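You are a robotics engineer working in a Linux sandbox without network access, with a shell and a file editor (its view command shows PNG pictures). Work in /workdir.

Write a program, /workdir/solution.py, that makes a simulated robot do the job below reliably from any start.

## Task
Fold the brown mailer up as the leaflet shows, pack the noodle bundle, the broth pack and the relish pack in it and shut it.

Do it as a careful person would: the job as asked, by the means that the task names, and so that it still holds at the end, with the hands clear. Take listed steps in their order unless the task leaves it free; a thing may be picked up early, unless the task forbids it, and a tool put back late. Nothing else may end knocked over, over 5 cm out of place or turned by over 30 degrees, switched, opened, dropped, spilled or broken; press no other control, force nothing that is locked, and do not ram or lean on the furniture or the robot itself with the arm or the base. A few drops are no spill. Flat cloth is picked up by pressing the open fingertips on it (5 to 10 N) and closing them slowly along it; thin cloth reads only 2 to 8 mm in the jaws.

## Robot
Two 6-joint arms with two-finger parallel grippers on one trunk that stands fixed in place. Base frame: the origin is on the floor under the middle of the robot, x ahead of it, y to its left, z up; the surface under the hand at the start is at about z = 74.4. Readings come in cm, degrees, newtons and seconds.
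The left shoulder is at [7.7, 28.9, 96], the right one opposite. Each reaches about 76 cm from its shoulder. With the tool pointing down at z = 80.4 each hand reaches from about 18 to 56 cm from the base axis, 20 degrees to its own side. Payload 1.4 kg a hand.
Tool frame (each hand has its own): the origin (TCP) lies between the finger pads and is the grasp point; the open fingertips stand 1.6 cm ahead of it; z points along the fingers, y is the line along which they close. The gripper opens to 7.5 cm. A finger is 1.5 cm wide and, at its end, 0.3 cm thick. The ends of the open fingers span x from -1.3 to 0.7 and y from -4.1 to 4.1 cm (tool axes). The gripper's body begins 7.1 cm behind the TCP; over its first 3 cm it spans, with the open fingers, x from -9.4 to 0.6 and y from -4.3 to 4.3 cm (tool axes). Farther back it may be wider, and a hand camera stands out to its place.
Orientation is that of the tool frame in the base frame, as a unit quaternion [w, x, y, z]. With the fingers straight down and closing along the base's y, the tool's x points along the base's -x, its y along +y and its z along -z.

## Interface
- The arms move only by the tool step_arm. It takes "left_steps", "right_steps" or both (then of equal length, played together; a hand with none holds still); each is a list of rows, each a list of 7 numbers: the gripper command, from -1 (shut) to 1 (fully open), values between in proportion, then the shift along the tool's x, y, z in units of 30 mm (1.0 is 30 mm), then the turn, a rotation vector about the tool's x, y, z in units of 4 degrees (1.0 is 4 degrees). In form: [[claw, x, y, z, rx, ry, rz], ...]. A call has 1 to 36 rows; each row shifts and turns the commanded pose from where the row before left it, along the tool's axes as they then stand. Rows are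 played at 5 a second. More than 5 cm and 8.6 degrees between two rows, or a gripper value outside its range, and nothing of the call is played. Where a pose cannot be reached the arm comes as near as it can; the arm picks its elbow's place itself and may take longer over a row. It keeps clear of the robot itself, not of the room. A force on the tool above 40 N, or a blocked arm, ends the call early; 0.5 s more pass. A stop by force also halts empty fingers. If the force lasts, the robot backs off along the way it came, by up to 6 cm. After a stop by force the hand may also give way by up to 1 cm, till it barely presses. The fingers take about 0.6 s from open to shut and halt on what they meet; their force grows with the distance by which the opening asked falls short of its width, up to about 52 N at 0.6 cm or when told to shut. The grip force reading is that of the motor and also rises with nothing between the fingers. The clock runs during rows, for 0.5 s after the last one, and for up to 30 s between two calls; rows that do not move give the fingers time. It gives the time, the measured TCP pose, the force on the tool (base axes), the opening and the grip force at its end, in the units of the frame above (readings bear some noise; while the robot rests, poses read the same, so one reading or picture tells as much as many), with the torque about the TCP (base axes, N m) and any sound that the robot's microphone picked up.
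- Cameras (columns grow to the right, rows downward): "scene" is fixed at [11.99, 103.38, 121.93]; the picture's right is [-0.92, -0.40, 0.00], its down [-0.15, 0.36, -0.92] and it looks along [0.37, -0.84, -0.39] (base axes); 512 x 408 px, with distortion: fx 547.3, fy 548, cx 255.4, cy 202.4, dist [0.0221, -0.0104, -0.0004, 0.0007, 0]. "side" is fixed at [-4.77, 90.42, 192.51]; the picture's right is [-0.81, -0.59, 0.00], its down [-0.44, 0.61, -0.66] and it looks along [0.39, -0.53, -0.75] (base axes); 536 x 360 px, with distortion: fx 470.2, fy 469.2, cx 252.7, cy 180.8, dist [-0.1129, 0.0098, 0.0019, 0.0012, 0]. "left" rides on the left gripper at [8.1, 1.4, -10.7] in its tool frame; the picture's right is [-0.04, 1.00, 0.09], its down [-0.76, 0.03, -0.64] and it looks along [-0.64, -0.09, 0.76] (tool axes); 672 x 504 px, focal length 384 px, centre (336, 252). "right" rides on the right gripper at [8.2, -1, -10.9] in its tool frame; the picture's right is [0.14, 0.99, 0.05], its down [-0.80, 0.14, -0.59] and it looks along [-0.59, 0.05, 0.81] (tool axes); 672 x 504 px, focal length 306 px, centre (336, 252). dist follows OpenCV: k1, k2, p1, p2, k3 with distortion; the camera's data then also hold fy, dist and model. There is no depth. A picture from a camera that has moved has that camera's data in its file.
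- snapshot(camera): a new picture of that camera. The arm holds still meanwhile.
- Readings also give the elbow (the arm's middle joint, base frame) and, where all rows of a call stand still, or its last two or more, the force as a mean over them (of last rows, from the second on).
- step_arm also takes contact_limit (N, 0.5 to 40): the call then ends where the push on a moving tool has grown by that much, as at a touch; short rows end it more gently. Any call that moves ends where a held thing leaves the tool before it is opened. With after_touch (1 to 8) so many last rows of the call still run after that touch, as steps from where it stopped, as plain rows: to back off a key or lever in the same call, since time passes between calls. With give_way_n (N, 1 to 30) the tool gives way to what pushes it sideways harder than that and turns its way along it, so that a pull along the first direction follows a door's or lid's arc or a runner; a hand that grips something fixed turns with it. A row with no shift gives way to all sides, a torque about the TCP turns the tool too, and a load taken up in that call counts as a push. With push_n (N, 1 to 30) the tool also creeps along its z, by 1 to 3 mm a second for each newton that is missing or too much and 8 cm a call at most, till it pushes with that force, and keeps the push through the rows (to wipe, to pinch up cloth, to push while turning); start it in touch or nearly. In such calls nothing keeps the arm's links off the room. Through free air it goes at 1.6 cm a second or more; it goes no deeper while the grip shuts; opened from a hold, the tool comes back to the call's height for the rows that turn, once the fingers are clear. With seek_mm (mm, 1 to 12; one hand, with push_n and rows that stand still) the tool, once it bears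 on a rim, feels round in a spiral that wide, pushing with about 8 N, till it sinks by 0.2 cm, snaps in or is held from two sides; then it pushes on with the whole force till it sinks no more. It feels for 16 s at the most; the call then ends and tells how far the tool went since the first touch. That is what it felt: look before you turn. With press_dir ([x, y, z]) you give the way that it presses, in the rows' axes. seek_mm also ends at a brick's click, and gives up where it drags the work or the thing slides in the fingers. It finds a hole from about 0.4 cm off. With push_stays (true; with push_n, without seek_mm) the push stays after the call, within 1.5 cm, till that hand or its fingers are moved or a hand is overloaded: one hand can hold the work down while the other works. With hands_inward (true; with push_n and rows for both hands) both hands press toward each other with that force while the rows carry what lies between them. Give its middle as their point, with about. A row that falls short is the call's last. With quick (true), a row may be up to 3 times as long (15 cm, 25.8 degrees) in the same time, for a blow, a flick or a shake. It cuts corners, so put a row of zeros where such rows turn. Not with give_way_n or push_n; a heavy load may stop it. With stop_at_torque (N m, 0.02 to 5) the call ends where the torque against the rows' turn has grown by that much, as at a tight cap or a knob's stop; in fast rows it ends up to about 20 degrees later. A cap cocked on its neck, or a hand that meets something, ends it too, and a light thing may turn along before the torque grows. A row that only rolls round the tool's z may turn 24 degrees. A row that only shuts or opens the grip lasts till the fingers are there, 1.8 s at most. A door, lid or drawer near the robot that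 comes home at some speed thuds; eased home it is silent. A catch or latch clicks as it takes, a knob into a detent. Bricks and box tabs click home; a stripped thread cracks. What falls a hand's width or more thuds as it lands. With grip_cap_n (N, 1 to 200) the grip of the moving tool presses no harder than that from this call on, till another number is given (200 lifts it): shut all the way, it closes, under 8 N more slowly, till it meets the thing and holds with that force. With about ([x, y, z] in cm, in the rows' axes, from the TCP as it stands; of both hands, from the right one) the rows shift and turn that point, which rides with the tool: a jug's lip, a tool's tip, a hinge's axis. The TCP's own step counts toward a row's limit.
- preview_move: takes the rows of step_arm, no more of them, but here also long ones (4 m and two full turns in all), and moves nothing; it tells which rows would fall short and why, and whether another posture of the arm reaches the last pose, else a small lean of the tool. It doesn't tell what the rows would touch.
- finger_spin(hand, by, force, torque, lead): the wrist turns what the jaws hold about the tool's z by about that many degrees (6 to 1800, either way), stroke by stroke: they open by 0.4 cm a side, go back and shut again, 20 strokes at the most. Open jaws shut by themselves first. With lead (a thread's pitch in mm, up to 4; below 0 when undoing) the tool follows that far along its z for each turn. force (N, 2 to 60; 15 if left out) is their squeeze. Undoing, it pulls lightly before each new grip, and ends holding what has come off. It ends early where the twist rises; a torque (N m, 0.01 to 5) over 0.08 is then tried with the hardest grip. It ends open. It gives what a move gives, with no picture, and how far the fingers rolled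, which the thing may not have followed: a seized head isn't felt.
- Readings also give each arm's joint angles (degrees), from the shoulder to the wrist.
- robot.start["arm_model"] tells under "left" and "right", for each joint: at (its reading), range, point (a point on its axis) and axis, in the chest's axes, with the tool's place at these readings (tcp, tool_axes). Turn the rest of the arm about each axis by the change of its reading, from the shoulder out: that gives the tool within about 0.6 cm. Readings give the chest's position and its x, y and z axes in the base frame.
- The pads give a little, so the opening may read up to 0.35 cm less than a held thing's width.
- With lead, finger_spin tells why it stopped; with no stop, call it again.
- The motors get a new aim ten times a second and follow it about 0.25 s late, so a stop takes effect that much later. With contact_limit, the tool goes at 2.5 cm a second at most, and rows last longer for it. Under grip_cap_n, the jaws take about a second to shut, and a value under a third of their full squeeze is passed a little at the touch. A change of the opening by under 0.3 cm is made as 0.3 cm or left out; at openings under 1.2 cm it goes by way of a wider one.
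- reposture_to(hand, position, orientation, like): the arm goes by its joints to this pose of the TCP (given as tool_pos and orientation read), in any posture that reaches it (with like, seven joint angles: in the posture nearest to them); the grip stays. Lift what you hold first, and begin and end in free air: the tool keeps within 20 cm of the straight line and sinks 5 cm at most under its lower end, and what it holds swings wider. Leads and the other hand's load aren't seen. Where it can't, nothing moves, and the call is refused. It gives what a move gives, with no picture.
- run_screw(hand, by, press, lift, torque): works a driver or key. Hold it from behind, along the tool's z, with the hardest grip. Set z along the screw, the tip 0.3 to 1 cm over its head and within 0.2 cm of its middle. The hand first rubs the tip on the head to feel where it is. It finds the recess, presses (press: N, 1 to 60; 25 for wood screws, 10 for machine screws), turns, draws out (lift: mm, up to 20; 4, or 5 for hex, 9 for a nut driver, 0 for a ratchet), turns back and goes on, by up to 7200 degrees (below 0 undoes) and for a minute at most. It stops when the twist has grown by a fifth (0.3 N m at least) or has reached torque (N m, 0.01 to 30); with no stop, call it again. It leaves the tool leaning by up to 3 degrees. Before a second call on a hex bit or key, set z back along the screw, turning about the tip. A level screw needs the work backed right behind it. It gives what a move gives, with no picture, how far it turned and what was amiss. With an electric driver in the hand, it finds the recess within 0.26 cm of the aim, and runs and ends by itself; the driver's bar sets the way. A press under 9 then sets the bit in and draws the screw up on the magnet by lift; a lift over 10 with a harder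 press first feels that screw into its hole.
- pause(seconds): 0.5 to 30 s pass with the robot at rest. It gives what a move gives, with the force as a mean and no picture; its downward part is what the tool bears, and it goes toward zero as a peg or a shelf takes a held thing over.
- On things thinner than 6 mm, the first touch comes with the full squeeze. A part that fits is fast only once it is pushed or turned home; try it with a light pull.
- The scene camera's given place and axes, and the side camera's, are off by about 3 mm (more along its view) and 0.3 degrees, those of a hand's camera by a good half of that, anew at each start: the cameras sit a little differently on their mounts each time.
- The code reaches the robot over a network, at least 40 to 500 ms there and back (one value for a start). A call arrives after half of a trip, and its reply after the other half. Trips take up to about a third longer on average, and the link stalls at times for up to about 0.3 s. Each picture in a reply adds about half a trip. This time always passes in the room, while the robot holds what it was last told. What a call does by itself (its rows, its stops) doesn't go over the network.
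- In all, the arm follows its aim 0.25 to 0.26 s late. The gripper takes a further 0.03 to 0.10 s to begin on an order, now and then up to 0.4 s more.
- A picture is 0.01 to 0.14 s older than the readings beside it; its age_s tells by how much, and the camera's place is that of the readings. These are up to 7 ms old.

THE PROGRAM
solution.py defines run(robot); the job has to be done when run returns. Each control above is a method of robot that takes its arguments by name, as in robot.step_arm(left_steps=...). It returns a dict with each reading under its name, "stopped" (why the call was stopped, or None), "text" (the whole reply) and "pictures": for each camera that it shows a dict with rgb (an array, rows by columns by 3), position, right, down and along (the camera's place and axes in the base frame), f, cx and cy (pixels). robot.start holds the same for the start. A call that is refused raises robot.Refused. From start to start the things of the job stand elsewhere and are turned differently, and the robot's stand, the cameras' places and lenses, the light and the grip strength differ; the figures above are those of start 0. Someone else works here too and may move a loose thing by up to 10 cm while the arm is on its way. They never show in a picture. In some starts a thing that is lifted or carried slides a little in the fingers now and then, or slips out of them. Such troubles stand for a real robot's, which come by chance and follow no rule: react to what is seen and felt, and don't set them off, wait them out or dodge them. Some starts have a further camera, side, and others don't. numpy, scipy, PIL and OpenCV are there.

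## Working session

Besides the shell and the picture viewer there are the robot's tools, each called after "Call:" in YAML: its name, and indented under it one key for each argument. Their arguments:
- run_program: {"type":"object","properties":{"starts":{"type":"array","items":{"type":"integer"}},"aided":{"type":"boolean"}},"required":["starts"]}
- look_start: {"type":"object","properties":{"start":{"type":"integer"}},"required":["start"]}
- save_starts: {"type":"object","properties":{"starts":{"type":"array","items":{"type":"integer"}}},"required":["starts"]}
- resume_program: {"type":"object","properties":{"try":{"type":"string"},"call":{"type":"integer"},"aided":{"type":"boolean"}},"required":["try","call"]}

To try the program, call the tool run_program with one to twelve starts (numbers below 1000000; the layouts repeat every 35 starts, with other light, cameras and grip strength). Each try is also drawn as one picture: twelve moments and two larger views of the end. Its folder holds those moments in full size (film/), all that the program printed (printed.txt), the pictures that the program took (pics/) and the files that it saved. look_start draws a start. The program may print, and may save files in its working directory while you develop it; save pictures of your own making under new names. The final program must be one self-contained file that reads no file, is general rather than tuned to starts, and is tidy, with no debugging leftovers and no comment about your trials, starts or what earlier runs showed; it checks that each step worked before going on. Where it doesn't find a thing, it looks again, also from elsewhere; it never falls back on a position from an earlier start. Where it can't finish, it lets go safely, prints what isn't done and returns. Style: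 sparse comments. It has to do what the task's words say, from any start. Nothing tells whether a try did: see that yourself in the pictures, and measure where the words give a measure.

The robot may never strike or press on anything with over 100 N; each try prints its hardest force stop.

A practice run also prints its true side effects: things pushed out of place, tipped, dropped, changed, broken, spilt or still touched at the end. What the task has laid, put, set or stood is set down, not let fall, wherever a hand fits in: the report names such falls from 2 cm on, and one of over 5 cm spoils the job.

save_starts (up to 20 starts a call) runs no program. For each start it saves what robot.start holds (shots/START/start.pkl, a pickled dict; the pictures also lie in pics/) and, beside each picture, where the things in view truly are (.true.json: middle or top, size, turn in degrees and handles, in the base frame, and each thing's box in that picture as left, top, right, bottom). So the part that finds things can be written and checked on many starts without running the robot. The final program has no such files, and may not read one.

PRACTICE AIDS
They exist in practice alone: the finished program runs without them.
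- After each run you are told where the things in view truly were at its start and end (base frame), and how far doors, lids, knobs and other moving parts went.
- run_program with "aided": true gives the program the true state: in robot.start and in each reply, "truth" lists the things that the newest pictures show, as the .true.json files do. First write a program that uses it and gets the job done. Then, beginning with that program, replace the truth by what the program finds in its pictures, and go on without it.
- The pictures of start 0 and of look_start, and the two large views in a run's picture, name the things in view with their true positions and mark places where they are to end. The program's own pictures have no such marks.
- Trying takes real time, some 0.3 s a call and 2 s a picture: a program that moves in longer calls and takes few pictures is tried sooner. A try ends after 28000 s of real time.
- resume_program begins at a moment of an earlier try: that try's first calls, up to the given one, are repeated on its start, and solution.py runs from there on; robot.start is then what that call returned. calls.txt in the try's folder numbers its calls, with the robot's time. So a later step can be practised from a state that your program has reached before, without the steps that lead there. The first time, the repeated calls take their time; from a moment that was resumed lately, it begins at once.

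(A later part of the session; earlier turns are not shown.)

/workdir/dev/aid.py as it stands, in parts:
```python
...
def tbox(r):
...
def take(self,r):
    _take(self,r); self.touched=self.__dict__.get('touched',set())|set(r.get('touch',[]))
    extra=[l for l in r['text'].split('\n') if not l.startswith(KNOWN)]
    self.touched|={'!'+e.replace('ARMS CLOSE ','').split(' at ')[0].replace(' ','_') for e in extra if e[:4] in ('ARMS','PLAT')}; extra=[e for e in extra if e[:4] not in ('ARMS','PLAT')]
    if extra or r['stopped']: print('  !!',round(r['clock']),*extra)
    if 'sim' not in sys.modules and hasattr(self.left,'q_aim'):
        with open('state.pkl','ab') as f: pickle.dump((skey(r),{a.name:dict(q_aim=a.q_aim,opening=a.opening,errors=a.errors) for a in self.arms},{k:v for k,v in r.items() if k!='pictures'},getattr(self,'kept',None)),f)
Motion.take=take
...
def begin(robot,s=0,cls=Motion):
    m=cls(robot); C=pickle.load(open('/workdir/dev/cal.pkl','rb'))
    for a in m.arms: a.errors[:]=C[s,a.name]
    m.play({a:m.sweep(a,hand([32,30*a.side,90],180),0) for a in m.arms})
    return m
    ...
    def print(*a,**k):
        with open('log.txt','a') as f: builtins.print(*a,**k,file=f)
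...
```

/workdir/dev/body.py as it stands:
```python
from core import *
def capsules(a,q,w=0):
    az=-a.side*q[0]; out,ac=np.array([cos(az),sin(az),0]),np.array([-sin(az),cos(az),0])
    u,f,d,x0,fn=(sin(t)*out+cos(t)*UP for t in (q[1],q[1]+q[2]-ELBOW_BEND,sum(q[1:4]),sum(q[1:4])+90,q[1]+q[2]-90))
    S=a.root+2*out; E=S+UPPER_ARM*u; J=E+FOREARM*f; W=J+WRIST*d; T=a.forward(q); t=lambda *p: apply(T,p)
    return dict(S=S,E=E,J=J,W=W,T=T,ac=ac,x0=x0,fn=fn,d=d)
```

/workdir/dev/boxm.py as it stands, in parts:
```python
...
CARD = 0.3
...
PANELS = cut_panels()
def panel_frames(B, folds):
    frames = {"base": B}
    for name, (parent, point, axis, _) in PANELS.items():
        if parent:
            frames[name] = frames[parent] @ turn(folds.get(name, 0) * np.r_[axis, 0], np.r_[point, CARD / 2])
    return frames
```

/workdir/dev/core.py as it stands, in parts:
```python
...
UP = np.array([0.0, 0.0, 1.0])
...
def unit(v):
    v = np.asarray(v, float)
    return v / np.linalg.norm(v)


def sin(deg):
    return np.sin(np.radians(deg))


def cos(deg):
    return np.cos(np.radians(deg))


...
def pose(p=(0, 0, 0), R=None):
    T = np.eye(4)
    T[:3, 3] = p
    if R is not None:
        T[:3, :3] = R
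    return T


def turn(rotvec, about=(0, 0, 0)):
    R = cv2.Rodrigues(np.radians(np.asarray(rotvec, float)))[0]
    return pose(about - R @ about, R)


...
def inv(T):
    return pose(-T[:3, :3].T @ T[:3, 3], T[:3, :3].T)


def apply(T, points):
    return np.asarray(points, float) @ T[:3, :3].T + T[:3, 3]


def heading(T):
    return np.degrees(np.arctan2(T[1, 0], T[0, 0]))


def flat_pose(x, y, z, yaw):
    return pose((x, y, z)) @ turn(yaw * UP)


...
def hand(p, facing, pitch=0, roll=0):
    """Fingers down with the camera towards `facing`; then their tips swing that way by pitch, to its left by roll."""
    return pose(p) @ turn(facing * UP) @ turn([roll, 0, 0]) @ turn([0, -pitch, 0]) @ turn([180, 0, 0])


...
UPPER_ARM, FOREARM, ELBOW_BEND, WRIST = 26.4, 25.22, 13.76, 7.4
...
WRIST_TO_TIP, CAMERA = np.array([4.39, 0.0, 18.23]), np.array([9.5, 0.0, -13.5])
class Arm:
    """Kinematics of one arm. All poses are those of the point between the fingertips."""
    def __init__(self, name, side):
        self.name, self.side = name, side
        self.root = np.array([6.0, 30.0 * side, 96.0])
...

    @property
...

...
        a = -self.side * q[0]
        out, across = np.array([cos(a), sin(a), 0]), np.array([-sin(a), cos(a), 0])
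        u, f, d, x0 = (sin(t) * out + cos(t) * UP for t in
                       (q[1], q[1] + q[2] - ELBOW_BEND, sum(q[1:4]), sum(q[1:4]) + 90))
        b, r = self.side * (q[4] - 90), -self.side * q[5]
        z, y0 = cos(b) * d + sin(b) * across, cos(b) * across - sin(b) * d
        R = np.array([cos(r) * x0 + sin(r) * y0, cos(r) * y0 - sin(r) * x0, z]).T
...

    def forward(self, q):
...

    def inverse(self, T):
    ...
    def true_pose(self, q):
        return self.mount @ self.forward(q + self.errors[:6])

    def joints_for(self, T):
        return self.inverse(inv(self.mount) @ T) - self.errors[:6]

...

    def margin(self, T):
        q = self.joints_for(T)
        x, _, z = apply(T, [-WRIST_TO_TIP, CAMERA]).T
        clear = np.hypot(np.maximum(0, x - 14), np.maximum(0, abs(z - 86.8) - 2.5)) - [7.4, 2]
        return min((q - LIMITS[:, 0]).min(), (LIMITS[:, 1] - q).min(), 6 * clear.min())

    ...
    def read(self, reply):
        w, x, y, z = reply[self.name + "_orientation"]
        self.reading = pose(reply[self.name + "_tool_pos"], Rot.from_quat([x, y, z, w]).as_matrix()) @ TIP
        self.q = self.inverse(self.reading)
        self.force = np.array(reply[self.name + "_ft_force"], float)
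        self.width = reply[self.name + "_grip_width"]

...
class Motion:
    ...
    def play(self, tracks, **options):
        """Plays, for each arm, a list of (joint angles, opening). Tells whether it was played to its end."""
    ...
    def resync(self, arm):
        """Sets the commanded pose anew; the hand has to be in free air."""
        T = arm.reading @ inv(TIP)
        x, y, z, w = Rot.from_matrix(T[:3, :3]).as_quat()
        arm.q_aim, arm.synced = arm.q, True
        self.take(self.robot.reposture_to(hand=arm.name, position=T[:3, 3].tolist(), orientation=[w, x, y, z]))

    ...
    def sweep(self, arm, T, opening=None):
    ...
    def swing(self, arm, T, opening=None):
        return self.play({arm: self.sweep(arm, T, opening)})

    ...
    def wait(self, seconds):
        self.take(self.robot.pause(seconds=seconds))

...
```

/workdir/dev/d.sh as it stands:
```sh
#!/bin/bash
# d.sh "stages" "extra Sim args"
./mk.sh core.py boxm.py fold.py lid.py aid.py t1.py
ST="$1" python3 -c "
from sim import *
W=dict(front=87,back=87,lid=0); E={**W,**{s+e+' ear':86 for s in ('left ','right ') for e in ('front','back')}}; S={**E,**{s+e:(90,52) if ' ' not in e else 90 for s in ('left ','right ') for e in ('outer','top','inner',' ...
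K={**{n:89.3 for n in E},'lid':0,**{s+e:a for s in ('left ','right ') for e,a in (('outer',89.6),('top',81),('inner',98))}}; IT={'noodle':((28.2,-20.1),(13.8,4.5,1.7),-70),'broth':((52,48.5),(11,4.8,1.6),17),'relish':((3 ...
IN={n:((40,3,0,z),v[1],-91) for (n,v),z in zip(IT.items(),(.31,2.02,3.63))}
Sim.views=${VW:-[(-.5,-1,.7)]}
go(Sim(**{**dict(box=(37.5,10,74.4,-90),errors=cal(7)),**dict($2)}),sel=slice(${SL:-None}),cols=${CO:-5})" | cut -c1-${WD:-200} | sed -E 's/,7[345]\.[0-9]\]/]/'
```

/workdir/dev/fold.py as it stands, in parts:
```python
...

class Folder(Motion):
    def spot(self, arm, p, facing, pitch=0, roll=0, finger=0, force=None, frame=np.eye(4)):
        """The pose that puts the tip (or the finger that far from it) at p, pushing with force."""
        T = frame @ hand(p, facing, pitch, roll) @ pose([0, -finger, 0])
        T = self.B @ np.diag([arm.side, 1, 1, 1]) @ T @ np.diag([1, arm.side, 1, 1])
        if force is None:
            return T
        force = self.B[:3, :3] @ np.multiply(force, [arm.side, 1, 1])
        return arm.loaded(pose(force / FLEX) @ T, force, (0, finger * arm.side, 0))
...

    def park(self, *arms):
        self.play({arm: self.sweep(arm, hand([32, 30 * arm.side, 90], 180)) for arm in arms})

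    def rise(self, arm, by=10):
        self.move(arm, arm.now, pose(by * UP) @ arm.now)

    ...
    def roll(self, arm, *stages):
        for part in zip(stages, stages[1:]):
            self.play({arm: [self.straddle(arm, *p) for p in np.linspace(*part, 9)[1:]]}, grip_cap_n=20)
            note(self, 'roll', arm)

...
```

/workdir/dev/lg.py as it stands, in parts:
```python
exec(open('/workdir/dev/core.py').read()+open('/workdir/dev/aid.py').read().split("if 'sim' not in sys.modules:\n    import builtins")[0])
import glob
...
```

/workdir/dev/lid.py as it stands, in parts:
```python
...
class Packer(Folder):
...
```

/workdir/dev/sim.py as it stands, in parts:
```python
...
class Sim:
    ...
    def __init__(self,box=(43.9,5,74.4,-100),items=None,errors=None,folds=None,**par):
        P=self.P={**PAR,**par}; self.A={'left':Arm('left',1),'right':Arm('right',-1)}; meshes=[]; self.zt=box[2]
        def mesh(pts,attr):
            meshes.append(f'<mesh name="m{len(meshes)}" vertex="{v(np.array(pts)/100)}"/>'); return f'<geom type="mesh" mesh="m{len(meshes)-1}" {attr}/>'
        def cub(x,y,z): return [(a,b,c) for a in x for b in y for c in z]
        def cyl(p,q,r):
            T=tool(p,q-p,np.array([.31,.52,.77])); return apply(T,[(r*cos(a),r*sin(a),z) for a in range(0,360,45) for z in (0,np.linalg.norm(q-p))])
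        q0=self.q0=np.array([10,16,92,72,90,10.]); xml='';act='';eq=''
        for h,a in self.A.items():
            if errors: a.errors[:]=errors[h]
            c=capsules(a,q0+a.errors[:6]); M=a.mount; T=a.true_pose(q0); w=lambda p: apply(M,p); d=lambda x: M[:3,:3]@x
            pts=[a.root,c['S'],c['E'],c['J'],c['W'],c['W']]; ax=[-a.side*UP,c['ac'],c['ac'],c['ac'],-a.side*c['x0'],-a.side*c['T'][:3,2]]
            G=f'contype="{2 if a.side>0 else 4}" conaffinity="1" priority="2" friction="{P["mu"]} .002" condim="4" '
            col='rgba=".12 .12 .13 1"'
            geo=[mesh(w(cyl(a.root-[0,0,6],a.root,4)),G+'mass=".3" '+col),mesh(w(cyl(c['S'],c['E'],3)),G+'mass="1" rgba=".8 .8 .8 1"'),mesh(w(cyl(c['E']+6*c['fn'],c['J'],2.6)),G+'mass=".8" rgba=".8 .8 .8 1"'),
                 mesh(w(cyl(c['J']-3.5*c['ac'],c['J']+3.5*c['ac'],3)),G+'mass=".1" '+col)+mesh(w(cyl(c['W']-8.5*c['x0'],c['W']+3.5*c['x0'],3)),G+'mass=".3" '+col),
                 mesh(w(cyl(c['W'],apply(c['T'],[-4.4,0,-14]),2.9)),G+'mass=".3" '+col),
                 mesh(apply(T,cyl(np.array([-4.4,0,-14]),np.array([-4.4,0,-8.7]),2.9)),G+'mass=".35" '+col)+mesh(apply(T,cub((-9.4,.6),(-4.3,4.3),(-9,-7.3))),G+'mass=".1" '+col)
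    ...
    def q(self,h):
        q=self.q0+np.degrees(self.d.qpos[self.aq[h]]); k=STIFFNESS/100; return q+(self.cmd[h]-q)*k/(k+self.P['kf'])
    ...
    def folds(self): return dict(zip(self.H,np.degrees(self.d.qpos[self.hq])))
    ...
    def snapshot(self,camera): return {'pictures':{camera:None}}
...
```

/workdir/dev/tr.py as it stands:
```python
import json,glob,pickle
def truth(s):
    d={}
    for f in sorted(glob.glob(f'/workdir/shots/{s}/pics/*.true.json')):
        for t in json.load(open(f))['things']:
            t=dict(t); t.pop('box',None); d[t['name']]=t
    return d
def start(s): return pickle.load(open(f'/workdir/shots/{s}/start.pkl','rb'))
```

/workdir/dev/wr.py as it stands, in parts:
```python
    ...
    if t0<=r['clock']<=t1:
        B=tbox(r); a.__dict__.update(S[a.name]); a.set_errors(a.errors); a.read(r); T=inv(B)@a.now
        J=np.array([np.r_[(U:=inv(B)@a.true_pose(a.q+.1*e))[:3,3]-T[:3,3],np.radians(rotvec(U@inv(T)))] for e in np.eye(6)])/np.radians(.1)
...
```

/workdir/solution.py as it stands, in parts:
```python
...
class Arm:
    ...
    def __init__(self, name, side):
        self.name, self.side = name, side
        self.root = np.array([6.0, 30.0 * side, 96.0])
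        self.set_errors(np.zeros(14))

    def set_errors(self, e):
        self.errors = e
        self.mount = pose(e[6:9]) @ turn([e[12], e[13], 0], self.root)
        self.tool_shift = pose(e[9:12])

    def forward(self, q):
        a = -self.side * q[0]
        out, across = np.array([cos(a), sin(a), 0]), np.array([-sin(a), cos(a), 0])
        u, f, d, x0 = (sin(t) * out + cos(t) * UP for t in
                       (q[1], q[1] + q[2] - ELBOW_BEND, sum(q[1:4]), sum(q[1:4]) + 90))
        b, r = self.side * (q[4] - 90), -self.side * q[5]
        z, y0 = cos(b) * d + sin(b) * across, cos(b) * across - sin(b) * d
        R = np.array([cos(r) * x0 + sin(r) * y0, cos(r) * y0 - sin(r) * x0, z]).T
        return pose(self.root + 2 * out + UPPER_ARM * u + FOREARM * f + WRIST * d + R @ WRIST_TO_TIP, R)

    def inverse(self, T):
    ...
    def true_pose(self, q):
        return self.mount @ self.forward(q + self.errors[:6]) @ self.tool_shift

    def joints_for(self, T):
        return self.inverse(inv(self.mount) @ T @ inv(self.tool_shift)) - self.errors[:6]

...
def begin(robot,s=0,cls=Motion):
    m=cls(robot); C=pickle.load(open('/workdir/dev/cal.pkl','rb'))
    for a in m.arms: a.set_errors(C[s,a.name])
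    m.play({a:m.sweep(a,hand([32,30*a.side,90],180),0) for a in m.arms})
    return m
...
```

View /tmp/a.png

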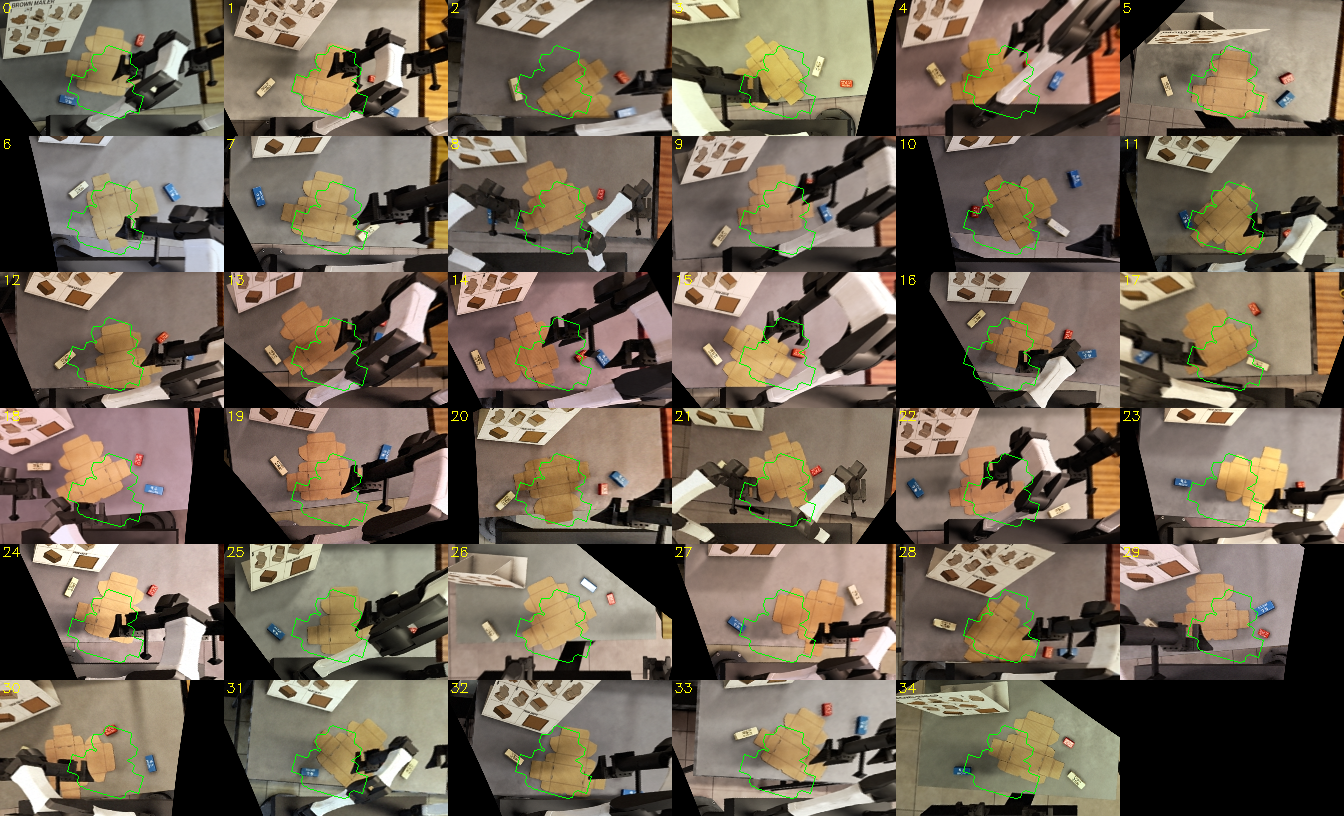

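```bash
cd /workdir/dev
python3 - <<'E'
s=open('core.py').read()
s=s.replace('''        self.set_errors(np.zeros(14))

    def set_errors(self, e):
        self.errors = e
        self.mount = pose(e[6:9]) @ turn([e[12], e[13], 0], self.root)
        self.tool_shift = pose(e[9:12])

    def forward(self, q):
''','''        self.errors = np.zeros(14)  # joint zeros, the mount's place, the camera's place, the mount's tilt

    @property
    def mount(self):
        return pose(self.errors[6:9]) @ turn([*self.errors[12:], 0], self.root)

    def chain(self, q):
        """The tip's pose, and points along the links."""
''')
s=s.replace('''        return pose(self.root + 2 * out + UPPER_ARM * u + FOREARM * f + WRIST * d + R @ WRIST_TO_TIP, R)
''','''        elbow = self.root + 2 * out + UPPER_ARM * u
        wrist = elbow + FOREARM * f + WRIST * d
        crook = elbow + 6 * (sin(q[1] + q[2]) * UP - cos(q[1] + q[2]) * out)
        return pose(wrist + R @ WRIST_TO_TIP, R), [self.root, elbow, crook, wrist - WRIST * d, wrist - 6 * x0, wrist, wrist + 7 * z]

    def forward(self, q):
        return self.chain(q)[0]
''')
s=s.replace("self.forward(q + self.errors[:6]) @ self.tool_shift","self.forward(q + self.errors[:6])").replace("inv(self.mount) @ T @ inv(self.tool_shift)","inv(self.mount) @ T")
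s=s.replace('''    def margin(self, T):''','''    def parts(self):
        """(corners, thickness) of convex pieces that enclose the arm."""
        T, links = self.now, apply(self.mount, self.chain(self.q + self.errors[:6])[1])
        finger = np.array([(-0.5, 0, 0), (0.5, 0, 0), (0.5, 0.4, 0), (-5, 0, -4.4), (-5, 1.5, -4.4), (0.6, 0, -7), (0.6, 2, -7)])
        slide = np.array(list(product((-9.3, 0.6), (0, 1.9), (-5, -7.2))))
        hand_ = [(part + (0, self.width / 2, 0)) * (1, s, 1) for part in (finger, slide) for s in (1, -1)]
        hand_.append(list(product((-9.4, 0.6), (-4.5, 4.5), (-6.5, -10))))
        return ([(np.linspace(a, b, 6), 3.2) for a, b in zip(links, links[1:])] + [(apply(T, p), 0.4) for p in hand_]
                + [(apply(T, np.linspace((0, 0, -13.5), CAMERA, 4)), 1.8)])

    def margin(self, T):''')
open('core.py','w').write(s)
import re
for f in ('aid.py','sim.py'):
    s=open(f).read()
    s=s.replace("; a.set_errors(a.errors)","").replace("a.set_errors(C[s,a.name])","a.errors[:]=C[s,a.name]").replace("a.set_errors(errors[h])","a.errors[:]=errors[h]")
    open(f,'w').write(s)
E
cat > eye.py <<'E'


# ---------------------------------------------------------------- seeing

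CUBE = np.array(list(product((-1, 1), repeat=3)))
TRUNK = np.array(list(product((-8, 14), np.linspace(-45, 45, 10), (84.3, 89.3))))
ARM_SPREAD = [0.7, 0.7, 0.7, 3, 2, 3, 1.2, 0.5, 0.4, 0.25, 0.12, 0.25, 0.6, 0.6]
CAMERA_SPREAD = [0.3, 0.3, 0.8, 0.3, 0.3, 0.3]


def edge_samples():
    samples = []
    for index, (_, _, _, outline) in enumerate(PANELS.values()):
        for a, b in zip(np.array(outline, float), np.roll(outline, -1, axis=0)):
            n, (tx, ty) = int(np.linalg.norm(b - a) / 0.7), unit(b - a)
            samples += [(index, *(a + t * (b - a)), CARD / 2, 1, tx, ty, 0, t > 0) for t in [0, *(np.arange(n) + 0.5) / max(n, 1)]]
    samples = np.array(samples)
    return samples[:, 0].astype(int), samples[:, 1:5], samples[:, 5:8], samples[:, 8] > 0


EDGE_PANEL, EDGE_POINT, EDGE_TANGENT, EDGE_PLAIN = edge_samples()
PANEL_STARTS = np.flatnonzero(np.diff(EDGE_PANEL)) + 1


def sample(image, pixels):
    pixels = np.asarray(pixels, np.float32).clip(-9, 9999)
    return cv2.remap(image, pixels[..., 0], pixels[..., 1], cv2.INTER_LINEAR)


def grown(mask, radius):
    return cv2.distanceTransform((mask == 0).astype(np.uint8), cv2.DIST_L2, 5) <= radius


class Camera:
    def __init__(self, name, arm):
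        self.name, self.arm = name, arm
        self.errors, self.spread = (arm.errors, ARM_SPREAD) if arm else (np.zeros(6), CAMERA_SPREAD)
        self.counter, self.card = np.array([0.11, 0.08]), np.array([0.27, 0.46])  # log R/G, log G/B


class View:
    def __init__(self, camera, picture, arms):
        self.camera, self.f = camera, picture["f"]
        self.centre = np.array([picture["cx"], picture["cy"]]) - 0.5
        self.given = pose(picture["position"], np.c_[picture["right"], picture["down"], picture["along"]])
        if camera.arm:
            self.q, self.given = camera.arm.q, inv(camera.arm.reading) @ self.given
        K = [np.c_[np.diag([self.f, fy, 0])[:, :2], [*self.centre, 1]] for fy in (picture.get("fy", self.f), self.f)]
        rgb = cv2.undistort(np.ascontiguousarray(picture["rgb"]), K[0], np.array(picture.get("dist", np.zeros(5))), None, K[1])
        self.rgb = cv2.GaussianBlur(rgb.astype(np.float32), (0, 0), 0.8) + 3
        robot = np.zeros(rgb.shape[:2], np.uint8)
        for corners, thickness in [(TRUNK, 0.5)] + [part for arm in arms for part in arm.parts()[:-1 if arm is camera.arm else None]]:
            points = apply(inv(self.place()), (corners[:, None] + thickness * CUBE).reshape(-1, 3))
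            if (points[:, 2] > 2).any():
                cv2.fillConvexPoly(robot, cv2.convexHull(self.pixels(points[points[:, 2] > 2]).astype(np.int32)), 1)
        self.clear = ((robot == 0) & ~grown(rgb.max(2) == 0, 1)).astype(np.float32)
        self.classify()

    def place(self):
        arm, errors = self.camera.arm, self.camera.errors
        if arm:
            return arm.true_pose(self.q) @ pose(errors[9:12]) @ self.given
        return self.given @ pose(errors[:3]) @ turn(errors[3:])

    def pixels(self, points):
        return points[..., :2] / np.maximum(points[..., 2:], 0.5) * self.f + self.centre

    def tint(self):
        return -np.diff(np.log(self.rgb), axis=2)

    def classify(self):
        tint, card = self.tint() - self.camera.counter, self.camera.card - self.camera.counter
        self.brown = ((tint @ card > 0.55 * card @ card) & (tint[..., 0] < 1.3 * tint[..., 1]) & (self.rgb[..., 0] > 35)).astype(np.float32)
        votes = self.clear * (2 * self.brown - 1) * (self.rgb[..., 0] > 35)
        self.votes = cv2.resize(votes, None, fx=0.25, fy=0.25, interpolation=cv2.INTER_AREA)

    def outline(self, frames):
        """The model's edge points in the camera's frame, and the frames of their panels."""
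        frames = (inv(self.place()) @ frames)[EDGE_PANEL, :3]
        return np.einsum("nij,nj->ni", frames, EDGE_POINT), frames[..., :3]

    def cover(self, points, shape):
        mask = np.zeros(shape, np.uint8)
        pixels = (self.pixels(points) + 0.5) * shape[0] / self.rgb.shape[0] - 0.5
        for polygon in np.split(np.round(8 * pixels).astype(np.int32), PANEL_STARTS):
            cv2.fillPoly(mask, [polygon], 1, shift=3)
        return mask

    def agreement(self, frames):
        """The areas of the model's silhouette that are brown in the picture, and that are not."""
        points, _ = self.outline(frames)
        votes = self.votes[self.cover(points, self.votes.shape) > 0]
        return np.array([votes[votes > 0].sum(), -votes[votes < 0].sum()]) * (0.1 if self.camera.arm else 0.7)

    def edges(self, frames, reach):
        """Seeks the card's edge up to `reach` cm from the silhouette. Gives a function for the distances from there."""
        points, axes = self.outline(frames)
        tangents = np.einsum("nij,nj->ni", axes, EDGE_TANGENT)
        normals = np.cross(points, tangents)
        normals *= np.sign((normals * np.cross(tangents, axes[..., 2])).sum(1, keepdims=True)) / np.hypot(*normals.T[:2])[:, None]
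        rims = RIM * np.sign((normals * axes[..., 2]).sum(1, keepdims=True)) * axes[..., 2]
        pixels, scales = self.pixels(points + rims), self.f / np.maximum(points[:, 2], 1)
        bare = (1 - self.cover(points, self.clear.shape)) * self.clear
        outside = sample(bare, pixels[:, None] + np.array([[2], [4], [7]]) * normals[:, None, :2]).min(1) > 0.8
        use = np.flatnonzero(outside & EDGE_PLAIN & (points[:, 2] > 4))
        if not len(use):
            return lambda frames: []
        steps = np.arange(-1, 1.001, 0.01) * (reach * scales[use, None] + 7)
        rays = pixels[use, None] + steps[..., None] * normals[use, None, :2]

        def along(image, by):
            return sample(image, rays + by * normals[use, None, :2])

        warmth = self.rgb[..., 0] - np.exp(self.camera.counter.sum()) * self.rgb[..., 2]
        drop = (along(warmth, -0.7) - along(warmth, 0.7)) * (1 - 0.4 * np.linspace(-1, 1, 201) ** 2)
        drop *= (along(self.brown * self.clear, -3) > 0.5) & (along((1 - self.brown) * self.clear, 3.5) > 0.5)
        best = np.arange(len(use)), drop.argmax(1)
        good = drop[best] > 3
        use, found = use[good], rays[best][good]

        def misses(frames):
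            return ((self.pixels(self.outline(frames)[0][use] + rims[use]) - found) * normals[use, :2]).sum(1) / scales[use]

        misses.found = found
        return misses


RIM = 0.1


class Eyes(Motion):
    def __init__(self, robot):
        super().__init__(robot)
        self.cameras = {name: Camera(name, getattr(self, name, None)) for name in robot.start["pictures"]}
        self.B, self.shift, self.folds = flat_pose(40, 0, 74.3, 0), np.zeros(4), dict.fromkeys(PANELS, 0.0)

    def view(self, name):
        return View(self.cameras[name], self.robot.snapshot(camera=name)["pictures"][name], self.arms)

    def frames(self):
        return np.array(list(panel_frames(self.B @ flat_pose(*self.shift), self.folds).values()))

    def agreement(self, views):
        frames = self.frames()
        return sum(view.agreement(frames) for view in views)

    def unknowns(self, spreads, folds=(), cameras=()):
        """(where it is kept, its key, its expected value, its spread) of each quantity to be found."""
        return ([(self.shift, i, 0, spread) for i, spread in enumerate(spreads) if spread]
                + [(self.folds, name, self.folds[name], spread) for name, spread in dict(folds).items()]
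                + [(camera.errors, i, 0, spread) for camera in cameras for i, spread in enumerate(camera.spread)])

    def adopt(self):
        self.B = self.B @ flat_pose(*self.shift)
        self.shift[:] = 0

    def climb(self, views, unknowns):
        """Fits the model roughly, by the area that it covers."""
        def score():
            return self.agreement(views) @ (1, -1) - 3 * sum(((home[key] - mean) / spread) ** 2 for home, key, mean, spread in unknowns)

        best = score()
        for step in (1, 0.5, 0.5, 0.25, 0.25, 0.12):
            for (home, key, _, spread), way in product(unknowns, (step, -step)):
                while True:
                    home[key] += way * spread
                    if (new := score()) <= best:
                        break
                    best = new
                home[key] -= way * spread
        self.adopt()
        return best, self.B

    def search(self, views, places):
        def score(B):
            self.B = B
            return self.agreement(views) @ (1, -1)

        tries = []
        for self.B in sorted(places, key=score)[-6:]:
            tries.append(self.climb(views, self.unknowns((3, 3, 0, 10))))
        self.B = max(tries, key=lambda found: found[0])[1]

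    def fit(self, views, unknowns, reaches):
        """Fits the model finely, by its silhouette. Tells how far each unknown is left in doubt."""
        spreads = np.array([unknown[3] for unknown in unknowns])
        for reach in reaches:
            edges = [view.edges(self.frames(), reach) for view in views]

            def misses():
                frames = self.frames()
                return np.concatenate([edge(frames) for edge in edges])

            r, J = misses(), []
            for home, key, _, spread in unknowns:
                home[key] += spread / 100
                J.append((misses() - r) * 100)
                home[key] -= spread / 100
            J, step = np.array(J), np.zeros(len(unknowns))
            away = np.array([home[key] - mean for home, key, mean, _ in unknowns]) / spreads
            for _ in range(4):
                weights = 6 / (1 + ((r + step @ J) / (0.4 * reach)) ** 2)
                doubt = np.linalg.inv(J * weights @ J.T + np.eye(len(J)))
                step = -doubt @ (J * weights @ r + away)
            for (home, key, _, spread), by in zip(unknowns, step):
                home[key] += by * spread
        self.adopt()
        self.last = r, edges
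        return np.sqrt(np.diag(doubt)) * spreads

    def learn_colours(self, views):
        for camera in {view.camera for view in views}:
            card, counter = [], []
            for view in (view for view in views if view.camera is camera):
                cover = view.cover(view.outline(self.frames())[0], view.clear.shape) > 0
                lit = (view.clear > 0) & (view.rgb[..., 0] > 45)
                card.append(view.tint()[cover & lit])
                counter.append(view.tint()[grown(cover, 70 if camera.arm else 20) & ~cover & lit])
            if min(sum(map(len, card)), sum(map(len, counter))) > 1500:
                camera.card, camera.counter = (np.median(np.vstack(tints), axis=0) for tints in (card, counter))
        for view in views:
            view.classify()

    def find_blank(self, views):
        z = self.B[2, 3]
        self.search(views, [flat_pose(x, y, z, yaw) for x, y, yaw in product(range(24, 62, 6), range(-36, 40, 6), range(0, 360, 20))])
        self.learn_colours(views)
        self.climb(views, self.unknowns((3, 3, 0, 10)))

    def calibrate(self, views):
        self.fit(views, self.unknowns((3, 3, 1, 6), cameras=self.cameras.values()), (3, 3, 2, 2, 1.2, 0.8, 0.5, 0.3, 0.3))
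E
cat > vt.py <<'E'
exec(''.join(open(f'/workdir/dev/{f}.py').read() for f in ('core','boxm','eye')))
from tr import *
import time,sys
exec(open('/workdir/dev/aid.py').read().split("KNOWN=")[0])
class Stub:
    def __init__(s,st): s.start=st
def draw(m,views,w=448,cols=3,path='/tmp/a.png'):
    T=[]
    for v in views:
        im=(v.rgb*(.6+.4*v.clear[...,None])).clip(0,255).astype('u1'); fr=m.frames()
        cv2.drawContours(im,cv2.findContours(v.cover(v.outline(fr)[0],v.clear.shape),1,1)[0],-1,(0,255,0))
        for p in getattr(v.edges(fr,.4),'found',[]): cv2.circle(im,tuple(p.round().astype(int)),1,(0,0,255),-1)
        T.append(cv2.resize(im,(w,w*3//4),interpolation=cv2.INTER_AREA))
    if not path: return T
    sheet(T,cols)
def sheet(T,cols):
    T=T+[T[0]*0]*(-len(T)%cols); cv2.imwrite('/tmp/a.png',np.vstack([np.hstack(T[i:i+cols]) for i in range(0,len(T),cols)])[...,::-1])
def berr(B,T): D=inv(T)@B; return np.r_[D[:3,3],heading(D)]
E
cat > /tmp/v.py <<'E'
from vt import *
for s in range(int(sys.argv[1]),35,2):
    st=start(s); st['pictures'].pop('side'); m=Eyes(Stub(st)); t0=time.time(); T=tbox({'truth':truth(s).values()})
    V=[View(m.cameras[n],p,m.arms) for n,p in st['pictures'].items()]; m.find_blank(V); e0=berr(m.B,T); t1=time.time(); m.calibrate(V)
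    print(s,e0.round(1),berr(m.B,T).round(1),len(m.last[0]),np.median(np.abs(m.last[0])).round(3),m.agreement(V).round(),round(t1-t0),round(time.time()-t1))
    if s==10: draw(m,V)
E
export OMP_NUM_THREADS=1; ./py /tmp/v.py 0 > /tmp/o0 2>&1 & ./py /tmp/v.py 1 >/tmp/o1 2>&1; wait; cat /tmp/o0 /tmp/o1
```

```text
0 [ 0.6  1.6 -0.1  5.8] [ 0.2 -0.3  0.1 -0.1] 440 0.03 [1268.   35.] 3 0
2 [ 1.3  0.9  0.9 -0.2] [0.6 0.2 0.1 0.2] 359 0.04 [1228.   31.] 3 0
4 [-0.3 -0.   0.6 -0.1] [0.  0.4 0.2 0.3] 462 0.028 [1825.   51.] 3 0
6 [-0.5  0.3  0.3 -0.2] [-0.  -0.3  0.4 -0.1] 382 0.026 [1126.   27.] 3 0
8 [-0.1  0.3  0.4  1.9] [-0.3 -0.1 -0.1 -0. ] 410 0.029 [774.  36.] 3 0
10 [ 0.7  0.8  0.7 -0.8] [ 0.1 -0.   0.   0.2] 463 0.027 [1145.   31.] 3 0
12 [-1.  -0.6  1.1 -0.8] [-0.   0.4  0.3  0.1] 449 0.035 [1294.   32.] 3 0
14 [ 0.4  0.3 -0.   1. ] [-0.1 -0.1 -0.   0.5] 386 0.024 [1475.   36.] 3 0
16 [ 1.1 -0.5 -0.6 -0.4] [ 0.1  0.  -0.1 -0.1] 410 0.024 [983.  30.] 2 0
18 [ 0.9 -0.8  1.2 -3.3] [ 0.7 -0.   0.1 -0. ] 464 0.029 [1325.   38.] 3 0
20 [-1.3  0.5  0.3 -0.3] [ 0.3 -0.6 -0.2  0.2] 484 0.037 [992.  33.] 3 0
22 [-1.6  0.2  1.2 -0.7] [-0.1  0.   0.2 -0.1] 496 0.025 [1412.   38.] 3 0
24 [ 1.8  1.  -0.7 -2.1] [0.1 0.3 0.2 0.1] 448 0.031 [1106.   37.] 3 0
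26 [ 0.6  0.7 -0.2  0.3] [-0.  -0.1  0.1  0.1] 387 0.038 [870.  32.] 3 0
28 [-0.5  1.1 -0.6  0.4] [ 0.3  0.   0.1 -0.1] 420 0.025 [1637.   36.] 3 0
30 [ 0.5 -1.  -0.6  1. ] [ 0.6 -0.1  0.1 -0.1] 421 0.036 [1600.   36.] 3 0
32 [-0.7 -0.3  0.9 -0.6] [ 0.4 -0.2  0.3 -0.1] 434 0.024 [1520.   37.] 3 0
34 [-0.1  0.1 -0.3 -1.4] [-0.1  0.2 -0.2  0.2] 441 0.029 [1086.   37.] 3 0
1 [0.3 0.9 0.3 0.9] [-0.   0.   0.2  0. ] 419 0.03 [1525.   37.] 3 0
3 [-0.2  0.4  0.7 -2. ] [ 0.1 -0.2  0.3  0.4] 461 0.026 [1360.   33.] 3 0
5 [ 0.7  0.   0.2 -1. ] [ 0.2 -0.3 -0.1 -0.3] 376 0.023 [1523.   25.] 3 0
7 [ 0.5  0.6 -0.5 -0.3] [ 0.1  0.3  0.1 -0.2] 481 0.024 [1235.   36.] 3 0
9 [-0.2 -0.2  0.5  2.3] [-0.1 -0.4  0.2 -0.1] 493 0.026 [840.  31.] 3 0
11 [-1.4  0.9 -0.4  1.2] [ 0.  -0.2 -0.2  0.4] 430 0.033 [1200.   31.] 3 0
13 [1.  0.9 0.3 5.2] [ 0.3 -0.2 -0.   0. ] 372 0.033 [896.  34.] 3 0
15 [ 0.2 -0.3  0.6 -2.3] [-0.5  0.   0.1  0. ] 437 0.031 [1381.   27.] 3 0
17 [ 0.5 -0.9  1.1 -1.2] [-0.2 -0.6  0.5  0.4] 390 0.022 [1441.   32.] 3 0
19 [0.2 0.2 0.7 0.5] [ 0.3 -0.1 -0.   0.1] 417 0.031 [896.  35.] 3 0
21 [ 0.5 -1.2 -0.6  0.3] [0.5 0.1 0.1 0.2] 383 0.033 [911.  36.] 3 0
23 [ 0.1 -1.1 -0.1 -1.1] [ 0.2 -0.1  0.3  0. ] 427 0.029 [983.  31.] 3 0
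25 [ 1.2 -0.3  0.9  0.6] [-0.1 -0.3  0.4  0.2] 488 0.026 [1612.   40.] 3 0
27 [0.5 0.2 0.2 0.9] [-0.   0.2  0.   0.2] 383 0.026 [971.  32.] 3 0
29 [ 0.2  0.2  0.  -0.2] [ 0.1 -0.2  0.1 -0.3] 488 0.026 [908.  36.] 3 0
31 [0.5 0.7 1.2 2.9] [ 0.3 -0.2  0.5 -0. ] 479 0.032 [1293.   42.] 3 1
33 [-1.3  0.6  1.2  0.2] [ 0.2 -0.   0.  -0. ] 469 0.027 [1188.   37.] 3 0
```

View /tmp/a.png

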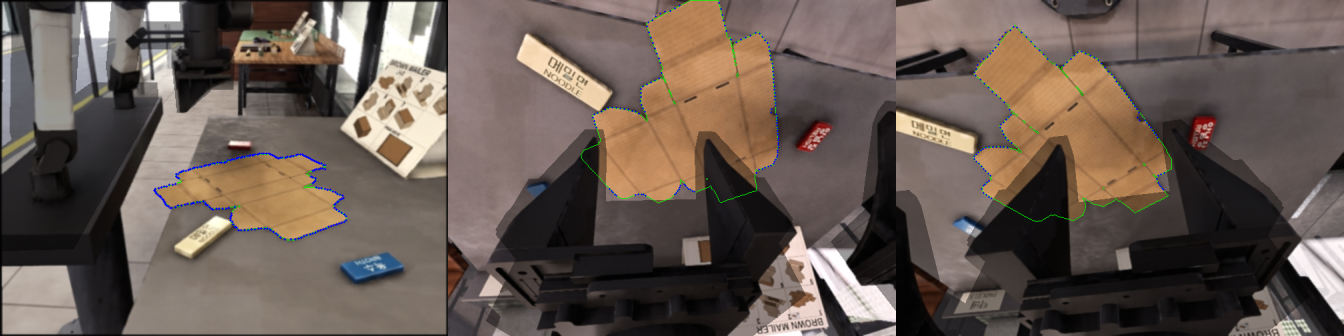

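```bash
cd /workdir/dev; sed -i 's/(-4.5, 4.5), (-6.5, -10))/(-4.5, 4.5), (-8.2, -10))/' core.py
cat > room.py <<'E'


# ---------------------------------------------------------------- the counter

MIDDLE = pose((0, 5, 0))
# (turn towards the other arm, tip's distance and height, facing, pitch, roll)
OVERVIEWS = [(-22, 38, 30, 180, -35, 0), (-15, 46, 36, 180, -66, 0), (25, 46, 36, 180, -68, 0), (35, 38, 30, 180, -33, 0)]
CLOSE_VIEWS = [(0, 36, 13, 180, -8, 0), (0, 45, 11, 125, -22, 0), (12, 42, 13, 125, -62, 0), (5, 38, 12, 130, -42, -45),
               (0, 50, 12, 180, -45, 0), (-12, 36, 10, 220, -20, 48), (0, 44, 12, 230, -48, 0), (8, 38, 12, 255, -15, 0)]


class Surveyor(Eyes):
    def park(self, *arms):
        self.play({arm: self.sweep(arm, hand([32, 30 * arm.side, 92], 180, -15)) for arm in arms})

    def tour(self, arm, bearing, stops):
        for inward, radius, height, facing, pitch, roll in stops:
            T = flat_pose(*arm.root[:2], self.B[2, 3], bearing - arm.side * inward)
            self.swing(arm, T @ hand([radius, 0, height], arm.side * facing, pitch, arm.side * roll), 7.5)
            self.wait(0.5)
            yield self.view(arm.name)

    def survey(self):
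        views = [View(self.cameras[name], picture, self.arms) for name, picture in self.robot.start["pictures"].items()]
        self.find_blank(views)
        self.calibrate(views)
        self.park(*self.arms)
        views += [self.view(name) for name, camera in self.cameras.items() if not camera.arm]
        for arm in self.arms:
            x, y, _ = (self.B @ MIDDLE)[:3, 3] - arm.root
            views += [*self.tour(arm, np.degrees(np.arctan2(y, x)), CLOSE_VIEWS), *self.tour(arm, 0, OVERVIEWS[::-1])]
            self.park(arm)
        self.calibrate(views)
        return views
E
python3 - <<'E'
s=open('fold.py').read()
a=s.index("    def park("); b=s.index("    def rise(")
s=(s[:a]+s[b:]).replace("class Folder(Motion)","class Folder(Surveyor)"); open('fold.py','w').write(s)
s=open('aid.py').read()
s+='''
_init=View.__init__
def _vinit(self,camera,picture,arms):
    _init(self,camera,picture,arms)
    with open('views.pkl','ab') as f: pickle.dump((camera.name,{**picture,'rgb':cv2.imencode('.png',picture['rgb'])[1]},[(a.reading,a.q,a.width) for a in arms],dict(META)),f)
META={}
View.__init__=_vinit
'''
open('aid.py','w').write(s)
E
sed -i 's/core.py boxm.py fold.py/core.py boxm.py eye.py room.py fold.py/' d.sh
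cat > b.sh <<'E'
#!/bin/bash
./mk.sh core.py boxm.py eye.py room.py fold.py lid.py aid.py "$@"
E
chmod +x b.sh
cat > t2.py <<'E'
def run(robot):
    m=Packer(robot); V=m.survey(); D=inv(tbox(robot.start))@m.B
    print(D[:3,3],heading(D),np.median(np.abs(m.last[0])),[len(getattr(e,'found',[])) for e in m.last[1]])
    for a in m.arms: print(a.errors)
E
./b.sh t2.py; cat > /tmp/v.py <<'E'
from vt import *
exec(open('room.py').read())
a=Arm('left',1); P=hand([32,30,92],180,-15)
for b in (0,-60):
  Ts=[P]+[flat_pose(6,30,74,bb-i)@hand([r,0,h],f,p,ro) for bb,L in ((b,CLOSE_VIEWS),(0,OVERVIEWS[::-1])) for i,r,h,f,p,ro in L]+[P]
  for A,T in zip(Ts,Ts[1:]):
    Q=np.linspace(a.inverse(A),a.inverse(T),12); print(round(min(a.margin(a.forward(q)) for q in Q)),round(min(a.forward(q)[2,3] for q in Q)-74),end=' | ')
  print()
E
./py /tmp/v.py; df -h /workdir | tail -1
```

```text
36 13 | 36 11 | 30 11 | 17 10 | 17 12 | 29 10 | 29 8 | 33 11 | 32 12 | 32 30 | 67 36 | 35 30 | 35 18 | 
36 13 | 36 11 | 30 11 | 6 10 | 6 12 | 11 10 | -12 8 | -12 11 | 32 12 | 32 30 | 67 36 | 35 30 | 35 18 | 
/dev/vda        252G  2.1G   80G   3% /
```

```bash
cd /workdir/dev; python3 - <<'E'
s=open('room.py').read()
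s=s.replace("np.degrees(np.arctan2(y, x)), CLOSE","np.degrees(np.arctan2(y, x)).clip(-48, 48), CLOSE").replace("(0, 44, 12, 230, -48, 0), (8, 38, 12, 255, -15, 0)","(-6, 45, 12, 230, -48, 0), (0, 39, 12, 255, -15, 0)")
open('room.py','w').write(s)
E
sed -i 's/(0,-60)/(-48,)/' /tmp/v.py; ./py /tmp/v.py; ./b.sh t2.py
```

```text
36 13 | 36 11 | 30 11 | 16 10 | 16 12 | 29 10 | 29 8 | 32 11 | 32 12 | 32 30 | 67 36 | 35 30 | 35 18 | 
```

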